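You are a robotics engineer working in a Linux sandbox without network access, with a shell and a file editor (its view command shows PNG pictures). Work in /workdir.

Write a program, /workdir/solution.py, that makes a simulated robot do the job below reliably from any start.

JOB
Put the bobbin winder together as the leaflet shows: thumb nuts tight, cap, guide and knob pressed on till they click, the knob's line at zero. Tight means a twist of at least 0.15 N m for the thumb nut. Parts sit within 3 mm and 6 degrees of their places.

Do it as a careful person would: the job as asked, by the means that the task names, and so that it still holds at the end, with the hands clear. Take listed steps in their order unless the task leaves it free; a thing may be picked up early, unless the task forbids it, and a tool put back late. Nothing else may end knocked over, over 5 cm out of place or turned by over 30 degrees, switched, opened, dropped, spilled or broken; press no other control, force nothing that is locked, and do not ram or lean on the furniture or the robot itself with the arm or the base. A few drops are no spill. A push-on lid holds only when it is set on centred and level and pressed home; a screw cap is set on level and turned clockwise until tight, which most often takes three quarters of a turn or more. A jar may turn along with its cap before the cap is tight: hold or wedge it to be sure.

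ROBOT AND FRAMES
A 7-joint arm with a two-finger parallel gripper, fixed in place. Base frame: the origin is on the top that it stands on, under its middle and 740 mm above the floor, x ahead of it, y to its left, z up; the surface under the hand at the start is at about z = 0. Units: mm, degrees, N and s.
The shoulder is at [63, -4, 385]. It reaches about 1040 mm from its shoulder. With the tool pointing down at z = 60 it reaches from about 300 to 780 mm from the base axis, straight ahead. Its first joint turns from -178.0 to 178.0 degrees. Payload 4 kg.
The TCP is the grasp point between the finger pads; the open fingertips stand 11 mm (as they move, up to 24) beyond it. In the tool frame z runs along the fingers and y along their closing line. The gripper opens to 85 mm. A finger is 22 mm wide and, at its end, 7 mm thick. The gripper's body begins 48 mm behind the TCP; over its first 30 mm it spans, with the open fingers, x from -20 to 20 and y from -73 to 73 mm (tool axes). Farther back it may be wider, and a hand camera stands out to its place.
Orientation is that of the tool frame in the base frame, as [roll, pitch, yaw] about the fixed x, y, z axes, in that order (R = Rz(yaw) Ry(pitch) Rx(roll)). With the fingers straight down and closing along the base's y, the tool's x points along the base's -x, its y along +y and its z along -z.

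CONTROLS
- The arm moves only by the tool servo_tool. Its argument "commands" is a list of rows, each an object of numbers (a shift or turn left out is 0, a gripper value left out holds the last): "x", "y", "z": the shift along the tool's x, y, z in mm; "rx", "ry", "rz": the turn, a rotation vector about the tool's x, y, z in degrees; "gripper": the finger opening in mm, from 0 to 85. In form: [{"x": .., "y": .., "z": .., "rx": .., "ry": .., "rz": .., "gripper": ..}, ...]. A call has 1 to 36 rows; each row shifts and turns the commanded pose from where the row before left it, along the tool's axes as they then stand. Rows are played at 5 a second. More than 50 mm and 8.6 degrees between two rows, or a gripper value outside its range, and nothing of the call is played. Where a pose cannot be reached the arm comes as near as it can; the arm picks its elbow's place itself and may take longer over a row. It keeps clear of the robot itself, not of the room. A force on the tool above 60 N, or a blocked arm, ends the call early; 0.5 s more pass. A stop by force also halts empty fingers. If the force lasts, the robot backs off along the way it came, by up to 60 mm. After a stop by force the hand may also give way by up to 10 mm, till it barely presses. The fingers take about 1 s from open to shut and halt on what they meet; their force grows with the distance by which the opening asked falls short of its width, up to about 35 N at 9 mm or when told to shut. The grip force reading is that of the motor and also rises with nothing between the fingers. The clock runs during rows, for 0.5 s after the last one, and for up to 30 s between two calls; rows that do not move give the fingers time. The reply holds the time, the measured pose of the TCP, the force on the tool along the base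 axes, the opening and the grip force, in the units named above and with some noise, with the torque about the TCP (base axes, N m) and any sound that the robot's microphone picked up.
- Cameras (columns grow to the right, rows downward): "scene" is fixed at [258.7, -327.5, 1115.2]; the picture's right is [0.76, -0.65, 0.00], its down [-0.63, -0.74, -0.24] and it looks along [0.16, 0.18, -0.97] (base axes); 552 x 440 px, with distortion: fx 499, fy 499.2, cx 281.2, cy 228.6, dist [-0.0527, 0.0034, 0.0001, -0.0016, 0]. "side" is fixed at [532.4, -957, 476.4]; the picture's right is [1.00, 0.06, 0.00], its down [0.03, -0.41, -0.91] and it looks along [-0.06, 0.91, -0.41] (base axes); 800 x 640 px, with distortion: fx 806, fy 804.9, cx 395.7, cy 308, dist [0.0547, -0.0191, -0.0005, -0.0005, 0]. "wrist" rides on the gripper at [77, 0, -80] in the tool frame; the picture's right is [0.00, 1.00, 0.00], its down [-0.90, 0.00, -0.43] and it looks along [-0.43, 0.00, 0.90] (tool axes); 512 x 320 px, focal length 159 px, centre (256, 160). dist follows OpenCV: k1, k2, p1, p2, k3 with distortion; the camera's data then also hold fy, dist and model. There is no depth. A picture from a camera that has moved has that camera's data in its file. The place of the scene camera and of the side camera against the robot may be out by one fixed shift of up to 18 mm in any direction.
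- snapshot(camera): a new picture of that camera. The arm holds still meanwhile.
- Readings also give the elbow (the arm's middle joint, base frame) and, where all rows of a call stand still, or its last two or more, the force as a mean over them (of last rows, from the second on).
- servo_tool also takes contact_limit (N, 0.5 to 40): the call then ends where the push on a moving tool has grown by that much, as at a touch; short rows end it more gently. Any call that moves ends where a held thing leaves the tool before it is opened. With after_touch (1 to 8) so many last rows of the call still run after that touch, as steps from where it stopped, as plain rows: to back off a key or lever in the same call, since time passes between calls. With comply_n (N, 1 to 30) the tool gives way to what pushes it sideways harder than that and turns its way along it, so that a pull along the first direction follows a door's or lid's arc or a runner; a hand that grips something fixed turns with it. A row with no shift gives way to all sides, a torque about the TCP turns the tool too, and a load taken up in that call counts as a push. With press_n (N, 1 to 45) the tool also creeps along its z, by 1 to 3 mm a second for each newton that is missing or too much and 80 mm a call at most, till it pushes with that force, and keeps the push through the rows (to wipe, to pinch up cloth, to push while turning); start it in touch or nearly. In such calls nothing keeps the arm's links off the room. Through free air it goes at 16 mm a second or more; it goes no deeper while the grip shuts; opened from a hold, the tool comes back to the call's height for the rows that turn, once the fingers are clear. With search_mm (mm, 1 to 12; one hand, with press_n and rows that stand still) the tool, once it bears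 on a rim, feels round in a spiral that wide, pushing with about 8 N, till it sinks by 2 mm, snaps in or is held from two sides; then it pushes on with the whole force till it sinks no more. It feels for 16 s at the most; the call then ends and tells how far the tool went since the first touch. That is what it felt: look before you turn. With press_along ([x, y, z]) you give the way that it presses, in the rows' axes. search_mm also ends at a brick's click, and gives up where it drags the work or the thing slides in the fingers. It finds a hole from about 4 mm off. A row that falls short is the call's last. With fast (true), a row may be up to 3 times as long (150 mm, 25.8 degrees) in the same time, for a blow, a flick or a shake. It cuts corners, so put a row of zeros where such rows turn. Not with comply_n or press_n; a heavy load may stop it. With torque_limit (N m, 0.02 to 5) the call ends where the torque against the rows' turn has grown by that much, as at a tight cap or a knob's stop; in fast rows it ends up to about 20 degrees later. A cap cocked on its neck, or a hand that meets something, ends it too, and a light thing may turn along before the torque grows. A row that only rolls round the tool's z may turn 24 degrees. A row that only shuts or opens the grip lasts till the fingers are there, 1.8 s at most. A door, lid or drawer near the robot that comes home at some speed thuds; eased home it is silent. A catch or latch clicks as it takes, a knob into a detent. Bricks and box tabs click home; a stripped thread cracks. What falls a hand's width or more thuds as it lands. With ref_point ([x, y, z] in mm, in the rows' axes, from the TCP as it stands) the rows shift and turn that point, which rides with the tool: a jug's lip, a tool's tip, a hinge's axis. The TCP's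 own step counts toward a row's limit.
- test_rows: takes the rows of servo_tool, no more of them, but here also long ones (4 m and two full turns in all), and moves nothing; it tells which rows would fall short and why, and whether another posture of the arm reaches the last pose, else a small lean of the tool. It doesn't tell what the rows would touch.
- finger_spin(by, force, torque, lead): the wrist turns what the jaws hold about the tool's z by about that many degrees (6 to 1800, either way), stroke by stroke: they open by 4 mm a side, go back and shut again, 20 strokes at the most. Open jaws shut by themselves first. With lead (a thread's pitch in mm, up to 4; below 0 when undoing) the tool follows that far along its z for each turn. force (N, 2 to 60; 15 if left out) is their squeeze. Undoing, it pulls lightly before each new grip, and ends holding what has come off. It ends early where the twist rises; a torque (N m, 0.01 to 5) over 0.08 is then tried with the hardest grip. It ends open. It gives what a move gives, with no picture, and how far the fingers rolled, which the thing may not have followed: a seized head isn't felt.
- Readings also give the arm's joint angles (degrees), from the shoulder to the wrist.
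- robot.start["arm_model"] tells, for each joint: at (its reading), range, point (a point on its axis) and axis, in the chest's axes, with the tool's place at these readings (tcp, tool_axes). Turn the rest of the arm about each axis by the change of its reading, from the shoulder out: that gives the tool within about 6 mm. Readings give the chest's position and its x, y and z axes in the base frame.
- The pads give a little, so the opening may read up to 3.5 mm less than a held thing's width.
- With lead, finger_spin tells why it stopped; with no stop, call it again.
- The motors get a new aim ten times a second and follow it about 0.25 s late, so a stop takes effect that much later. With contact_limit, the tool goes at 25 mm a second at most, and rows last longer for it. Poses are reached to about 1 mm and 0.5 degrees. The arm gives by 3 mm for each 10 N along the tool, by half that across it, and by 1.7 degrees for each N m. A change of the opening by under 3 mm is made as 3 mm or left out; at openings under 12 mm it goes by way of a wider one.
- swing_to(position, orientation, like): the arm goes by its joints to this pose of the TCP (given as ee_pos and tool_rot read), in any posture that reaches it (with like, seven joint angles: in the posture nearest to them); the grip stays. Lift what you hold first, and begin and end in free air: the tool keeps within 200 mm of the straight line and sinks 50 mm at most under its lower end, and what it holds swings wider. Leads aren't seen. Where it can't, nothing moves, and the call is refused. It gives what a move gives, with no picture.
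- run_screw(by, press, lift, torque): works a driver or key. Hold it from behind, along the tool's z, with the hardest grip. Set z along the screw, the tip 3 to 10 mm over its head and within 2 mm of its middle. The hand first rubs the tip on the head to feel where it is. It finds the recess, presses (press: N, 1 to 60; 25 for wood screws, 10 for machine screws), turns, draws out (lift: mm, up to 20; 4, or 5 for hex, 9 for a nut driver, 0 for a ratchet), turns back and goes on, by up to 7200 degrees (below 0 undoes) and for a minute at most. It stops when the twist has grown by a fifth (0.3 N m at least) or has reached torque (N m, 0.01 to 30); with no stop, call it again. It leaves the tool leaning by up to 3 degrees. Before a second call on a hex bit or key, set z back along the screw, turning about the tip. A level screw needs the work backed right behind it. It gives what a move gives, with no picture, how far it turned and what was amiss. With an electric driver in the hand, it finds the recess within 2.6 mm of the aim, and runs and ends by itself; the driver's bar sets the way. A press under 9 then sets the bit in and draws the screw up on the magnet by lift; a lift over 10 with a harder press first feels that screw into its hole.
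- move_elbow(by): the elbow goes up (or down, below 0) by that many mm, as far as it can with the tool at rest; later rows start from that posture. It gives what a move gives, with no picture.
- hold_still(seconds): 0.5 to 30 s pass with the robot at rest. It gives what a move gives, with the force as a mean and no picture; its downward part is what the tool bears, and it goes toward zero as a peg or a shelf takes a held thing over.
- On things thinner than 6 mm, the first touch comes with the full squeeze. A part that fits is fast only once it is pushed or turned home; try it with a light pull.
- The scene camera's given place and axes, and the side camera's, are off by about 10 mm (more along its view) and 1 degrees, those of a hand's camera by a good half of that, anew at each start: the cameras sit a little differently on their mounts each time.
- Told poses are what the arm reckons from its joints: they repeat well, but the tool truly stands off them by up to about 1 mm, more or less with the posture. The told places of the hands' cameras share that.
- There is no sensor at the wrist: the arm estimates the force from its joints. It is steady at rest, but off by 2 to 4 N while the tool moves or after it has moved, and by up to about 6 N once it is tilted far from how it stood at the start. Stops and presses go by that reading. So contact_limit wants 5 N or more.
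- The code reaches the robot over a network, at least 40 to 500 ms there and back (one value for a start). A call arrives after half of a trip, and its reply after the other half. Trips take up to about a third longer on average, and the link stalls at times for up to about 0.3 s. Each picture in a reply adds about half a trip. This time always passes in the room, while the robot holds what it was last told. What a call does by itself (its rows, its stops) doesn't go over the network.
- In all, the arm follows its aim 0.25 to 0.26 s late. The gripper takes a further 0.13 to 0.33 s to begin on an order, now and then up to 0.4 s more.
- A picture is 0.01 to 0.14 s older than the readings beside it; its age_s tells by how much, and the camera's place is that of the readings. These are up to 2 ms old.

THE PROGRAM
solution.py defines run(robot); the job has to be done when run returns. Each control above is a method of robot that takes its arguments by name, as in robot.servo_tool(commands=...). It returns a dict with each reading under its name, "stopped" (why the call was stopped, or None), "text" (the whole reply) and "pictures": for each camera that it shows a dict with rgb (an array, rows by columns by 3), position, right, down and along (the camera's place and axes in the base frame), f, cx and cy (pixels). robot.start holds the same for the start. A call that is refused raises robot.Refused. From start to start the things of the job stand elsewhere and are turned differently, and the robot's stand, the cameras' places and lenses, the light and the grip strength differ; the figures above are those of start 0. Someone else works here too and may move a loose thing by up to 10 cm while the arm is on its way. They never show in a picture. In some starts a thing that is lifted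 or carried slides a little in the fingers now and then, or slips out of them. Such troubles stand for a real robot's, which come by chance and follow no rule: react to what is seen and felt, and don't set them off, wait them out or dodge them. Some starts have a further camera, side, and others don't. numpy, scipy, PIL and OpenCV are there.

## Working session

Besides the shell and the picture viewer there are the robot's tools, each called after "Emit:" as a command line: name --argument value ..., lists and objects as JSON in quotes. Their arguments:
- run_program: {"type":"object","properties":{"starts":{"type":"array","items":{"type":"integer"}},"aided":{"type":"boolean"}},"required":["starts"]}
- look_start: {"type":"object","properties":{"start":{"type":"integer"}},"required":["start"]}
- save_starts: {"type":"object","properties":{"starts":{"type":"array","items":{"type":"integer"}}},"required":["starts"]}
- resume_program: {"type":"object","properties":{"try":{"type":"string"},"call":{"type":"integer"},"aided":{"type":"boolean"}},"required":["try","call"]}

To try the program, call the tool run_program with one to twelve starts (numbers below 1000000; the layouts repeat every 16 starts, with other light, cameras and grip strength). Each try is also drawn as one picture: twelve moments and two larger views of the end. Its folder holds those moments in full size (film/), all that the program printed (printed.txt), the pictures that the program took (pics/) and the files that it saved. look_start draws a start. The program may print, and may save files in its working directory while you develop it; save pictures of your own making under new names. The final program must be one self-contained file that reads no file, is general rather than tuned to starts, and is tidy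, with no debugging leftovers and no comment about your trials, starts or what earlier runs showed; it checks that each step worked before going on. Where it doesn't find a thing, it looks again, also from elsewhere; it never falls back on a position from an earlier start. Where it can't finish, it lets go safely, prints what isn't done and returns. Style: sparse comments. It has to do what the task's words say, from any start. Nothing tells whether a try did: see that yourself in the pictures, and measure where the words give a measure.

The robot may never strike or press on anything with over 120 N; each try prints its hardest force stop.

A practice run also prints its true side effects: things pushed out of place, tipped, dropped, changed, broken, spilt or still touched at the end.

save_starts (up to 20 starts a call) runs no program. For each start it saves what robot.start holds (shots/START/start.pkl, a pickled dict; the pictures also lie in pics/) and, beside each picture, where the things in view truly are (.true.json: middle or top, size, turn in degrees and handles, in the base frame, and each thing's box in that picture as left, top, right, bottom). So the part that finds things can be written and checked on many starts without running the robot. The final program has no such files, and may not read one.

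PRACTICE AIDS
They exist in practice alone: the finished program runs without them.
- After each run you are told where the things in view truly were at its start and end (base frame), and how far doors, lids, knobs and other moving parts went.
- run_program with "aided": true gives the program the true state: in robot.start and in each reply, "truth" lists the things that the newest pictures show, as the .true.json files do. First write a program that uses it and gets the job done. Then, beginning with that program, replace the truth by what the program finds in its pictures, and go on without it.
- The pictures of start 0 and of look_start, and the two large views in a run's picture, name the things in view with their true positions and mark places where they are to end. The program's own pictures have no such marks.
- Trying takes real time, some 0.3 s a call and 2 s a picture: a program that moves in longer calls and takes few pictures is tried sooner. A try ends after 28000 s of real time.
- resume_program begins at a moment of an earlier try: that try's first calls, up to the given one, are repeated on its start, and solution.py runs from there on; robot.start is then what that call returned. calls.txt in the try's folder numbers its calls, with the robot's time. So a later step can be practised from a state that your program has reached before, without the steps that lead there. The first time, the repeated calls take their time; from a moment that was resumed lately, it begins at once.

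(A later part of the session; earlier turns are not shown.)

```bash
cd /workdir && cat runs/012_start3/steps.txt
```

```text
step [0.3 0.  0. ] err [-0.3  0.   0. ] [-0.3  0.   0. ] [ 1.3 -1.   1.6]
step [0.6 0.  0. ] err [-0.6  0.   0. ] [-0.6  0.   0. ] [ 1.3 -1.   1.5]
step [0.9 0.  0. ] err [ 0.2  0.5 -0.1] [ 0.1  0.5 -0.2] [ 2.5 -1.5  1.7]
step [1.2 0.  0. ] err [-0.2  0.5 -0.1] [-0.2  0.5 -0.1] [ 2.6 -1.5  1.7]
step [1.5 0.  0. ] err [-0.5  0.5 -0.1] [-0.5  0.5 -0.1] [ 2.6 -1.6  1.6]
step [1.8 0.  0. ] err [0.3 0.5 0.2] [0.2 0.5 0.1] [ 1.4 -0.5  1. ]
step [1.5 0.  0. ] err [0.5 0.5 0.1] [0.5 0.5 0.1] [ 1.4 -0.6  1.1]
step [1.2 0.  0. ] err [-0.2  0.3  0.1] [-0.1  0.4  0.1] [ 1.4 -0.8  0.5]
step [0.9 0.  0. ] err [0.2 0.4 0.1] [0.2 0.4 0.1] [ 1.4 -0.8  0.4]
step [0.6 0.  0. ] err [0.5 0.4 0.1] [0.5 0.4 0.1] [ 1.4 -0.8  0.4]
step [0.3 0.  0. ] err [-0.3  0.1 -0.1] [-0.2  0.1  0.1] [ 0.9 -1.2  1.5]
step [-0.  0.  0.] err [ 0.1  0.1 -0. ] [ 0.1  0.1 -0. ] [ 0.9 -1.2  1.6]
step [-0.   0.3  0. ] err [ 0.1 -0.2 -0. ] [ 0.1 -0.2 -0. ] [ 0.9 -1.1  1.6]
step [-0.   0.6  0. ] err [-0.   0.5 -0.6] [-0.   0.4 -0.5] [ 1.6 -0.8 -0.2]
step [-0.   0.9  0. ] err [-0.   0.1 -0.6] [-0.   0.1 -0.6] [ 1.6 -0.9 -0.1]
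step [-0.   1.2  0. ] err [-0.  -0.2 -0.6] [-0.  -0.2 -0.6] [ 1.6 -0.9 -0.3]
step [-0.   1.5  0. ] err [-0.2  0.9 -0.5] [-0.2  0.7 -0.6] [ 1.1 -1.5  0.3]
step [-0.   1.8  0. ] err [-0.2  0.4 -0.6] [-0.2  0.4 -0.6] [ 1.1 -1.6  0.3]
step [-0.   1.5  0. ] err [-0.2  0.7 -0.6] [-0.2  0.7 -0.6] [ 1.1 -1.6  0.2]
step [-0.   1.2  0. ] err [-0.2  1.  -0.6] [-0.2  1.  -0.6] [ 1.1 -1.5  0.1]
step [-0.   0.9  0. ] err [-0.   0.1 -0.4] [-0.   0.1 -0.4] [ 1.5 -1.2  0.6]
step [-0.   0.6  0. ] err [-0.   0.4 -0.4] [-0.   0.4 -0.4] [ 1.4 -1.2  0.6]
step [-0.   0.3  0. ] err [-0.   0.7 -0.4] [-0.   0.7 -0.4] [ 1.5 -1.2  0.7]
step [-0. -0.  0.] err [ 0.2 -0.1 -0.6] [ 0.1  0.1 -0.6] [ 2.2 -0.9  0.2]
step [-0.  -0.   0.3] err [ 0.1  0.1 -0.9] [ 0.1  0.1 -0.9] [ 2.1 -0.9  0.3]
step [-0.  -0.   0.6] err [0.3 0.4 0.1] [ 0.2  0.4 -0. ] [ 1.8 -1.4  0.7]
step [-0.  -0.   0.9] err [ 0.2  0.4 -0.3] [ 0.2  0.3 -0.3] [ 1.8 -1.5  0.6]
step [-0.  -0.   1.2] err [ 0.2  0.3 -0.6] [ 0.2  0.4 -0.6] [ 1.8 -1.5  0.6]
step [-0.  -0.   1.5] err [ 0.2  0.3 -0.9] [ 0.3  0.4 -0.9] [ 1.8 -1.4  0.7]
step [-0.  -0.   1.8] err [ 0.1  0.2 -0.1] [-0.   0.1 -0.2] [ 0.8 -0.4  0.9]
step [-0.  -0.   1.5] err [0.1 0.2 0.1] [0.1 0.1 0.1] [ 0.8 -0.4  0.9]
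step [-0.  -0.   1.2] err [ 0.1  0.  -0.7] [ 0.2  0.  -0.7] [ 0.3 -0.6  0.6]
step [-0.  -0.   0.9] err [ 0.2  0.  -0.4] [ 0.1  0.  -0.4] [ 0.3 -0.6  0.6]
step [-0.  -0.   0.6] err [ 0.2  0.  -0.1] [ 0.2  0.  -0.1] [ 0.3 -0.6  0.6]
step [-0.  -0.   0.3] err [ 0.4  0.1 -0.8] [ 0.5  0.1 -0.7] [ 2.1 -0.7  1.2]
step [-0. -0. -0.] err [ 0.5  0.1 -0.4] [ 0.5  0.1 -0.5] [ 2.1 -0.7  1.2]
zero [-0. -0. -0.] err [ 0.5  0.1 -0.4] [ 0.5  0.1 -0.4] [ 2.  -0.8  1.1]
zero [-0. -0. -0.] err [ 0.5  0.1 -0.5] [ 0.5  0.1 -0.5] [ 2.2 -0.8  1.1]
zero [-0. -0. -0.] err [ 0.5  0.1 -0.4] [ 0.5  0.1 -0.4] [ 2.1 -0.8  1.2]
zero [-0. -0. -0.] err [ 0.5  0.1 -0.5] [ 0.5  0.1 -0.5] [ 2.2 -0.8  1.1]
up2 [ 0.1 -0.1 -0. ] err [ 0.4  0.3 -0.5] [ 0.4  0.3 -0.5] [ 3.2 -0.2  2.5]
up2 [ 0.6 -0.  -0. ] err [-0.2  0.  -0.2] [-0.2  0.  -0.4] [0.5 0.9 0. ]
up2 [ 0.2  0.3 -0. ] err [ 0.   0.5 -0.2] [-0.1  0.4 -0.3] [ 2.7 -0.8  1.5]
up2 [ 1.2  1.  -0. ] err [ 0.1  0.3 -0.7] [-0.   0.6 -0.7] [ 1.9 -1.1  1.6]
up2 [ 0.7  0.  -0. ] err [-0.4 -0.  -0.6] [-0.4 -0.  -0.8] [ 1.1 -1.3  0.5]
up2 [ 0.2  0.  -0. ] err [-0.1  0.2 -0.4] [-0.1  0.2 -0.4] [ 1.9 -2.   0.9]
up2 [-1.7 -0.1 -0. ] err [-0.8  0.2 -0.5] [-0.7  0.2 -0.5] [-0.2 -1.9  2.1]
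up2 [-2.7 -0.7 -0. ] err [-0.3  0.3 -0.3] [-0.2  0.5 -0.2] [ 1.8 -0.5  1.5]
up2 [-3.1 -1.  -0. ] err [-0.1  0.7  0. ] [-0.1  0.7 -0.1] [ 0.6 -2.4  2.1]
up2 [-2.8 -0.1 -0. ] err [-0.6  0.6 -0.3] [-0.6  0.5 -0.4] [ 1.5 -2.6  2.4]
diag [-2.9  1.  -0. ] err [-0.2 -0.2 -0.6] [-0.2 -0.2 -0.7] [ 1.7 -1.1  2.8]
diag [-3.4  1.2 -0. ] err [-0.2  0.6 -0.5] [-0.1  0.5 -0.6] [ 1.4 -1.3  1.6]
diag [-2.7  1.3 -0. ] err [ 0.1  0.2 -0.2] [ 0.   0.2 -0.4] [ 2.8 -1.7  1.1]
diag [-3.3  0.6 -0. ] err [-0.3  0.  -0.2] [-0.1  0.  -0.1] [ 1.7 -0.7  3.1]
diag [-3.7  0.8 -0. ] err [-0.1  0.6 -0.5] [-0.2  0.4 -0.5] [ 2.6 -2.2  2.8]
diag [-4.5  0.6 -0. ] err [-0.1  0.5 -0.2] [-0.1  0.5 -0.3] [-0.3 -2.3  1.1]
diag [-4.6  1.  -0. ] err [-0.2  0.7 -0.6] [-0.1  0.7 -0.4] [ 2.1 -2.3  3.1]
diag [-4.4  1.3 -0. ] err [-0.2  0.5 -0.2] [-0.2  0.5 -0.4] [ 1.5 -1.2  1.6]
diag [-5.   1.2 -0. ] err [-0.1  0.6 -0.2] [-0.   0.6 -0.3] [ 2.1 -1.7  2.2]
diag [-4.3  2.4 -0. ] err [-0.1  0.6 -0.4] [-0.1  0.5 -0.6] [ 1.9 -1.2  1.5]
down [-5.3  3.6  3. ] err [-0.4  0.5 -0.8] [-0.5  0.4 -0.9] [ 2.3 -1.6  2.8]
down [-4.3  4.2  6. ] err [-0.1  0.3 -0.3] [-0.2  0.2 -0.6] [ 0.9 -1.7  2.3]
down [-4.  4.  9.] err [-0.4  0.5 -0.1] [-0.5  0.4 -0.5] [ 2.2 -2.7  3.3]
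down [-2.9  5.5 12. ] err [0.2 0.3 0.1] [ 0.1  0.2 -0.3] [ 1.8 -2.6  3.6]
down [-1.4  6.6 15. ] err [ 0.2  0.2 -0.2] [ 0.1  0.1 -0.4] [ 0.7 -1.9  2.1]
down [-1.2  5.6 18. ] err [-0.2  0.6 -0.8] [-0.2  0.6 -0.9] [ 1.4 -2.7  1.7]
down [-1.2  6.2 21. ] err [-0.1 -0.1 -0.2] [-0.3 -0.2 -0.4] [ 0.7 -2.6  2.4]
down [-2.2  6.5 24. ] err [-0.3  0.5 -0.5] [-0.3  0.5 -0.6] [ 0.5 -3.1  3. ]
down [-1.8  7.  27. ] err [-0.4  0.3 -0.9] [-0.4  0.3 -1. ] [ 0.6 -1.3  1.7]
down [-2.8  6.5 30. ] err [-0.2  0.6 -0.6] [-0.3  0.6 -0.9] [ 1.6 -0.5  2. ]
```

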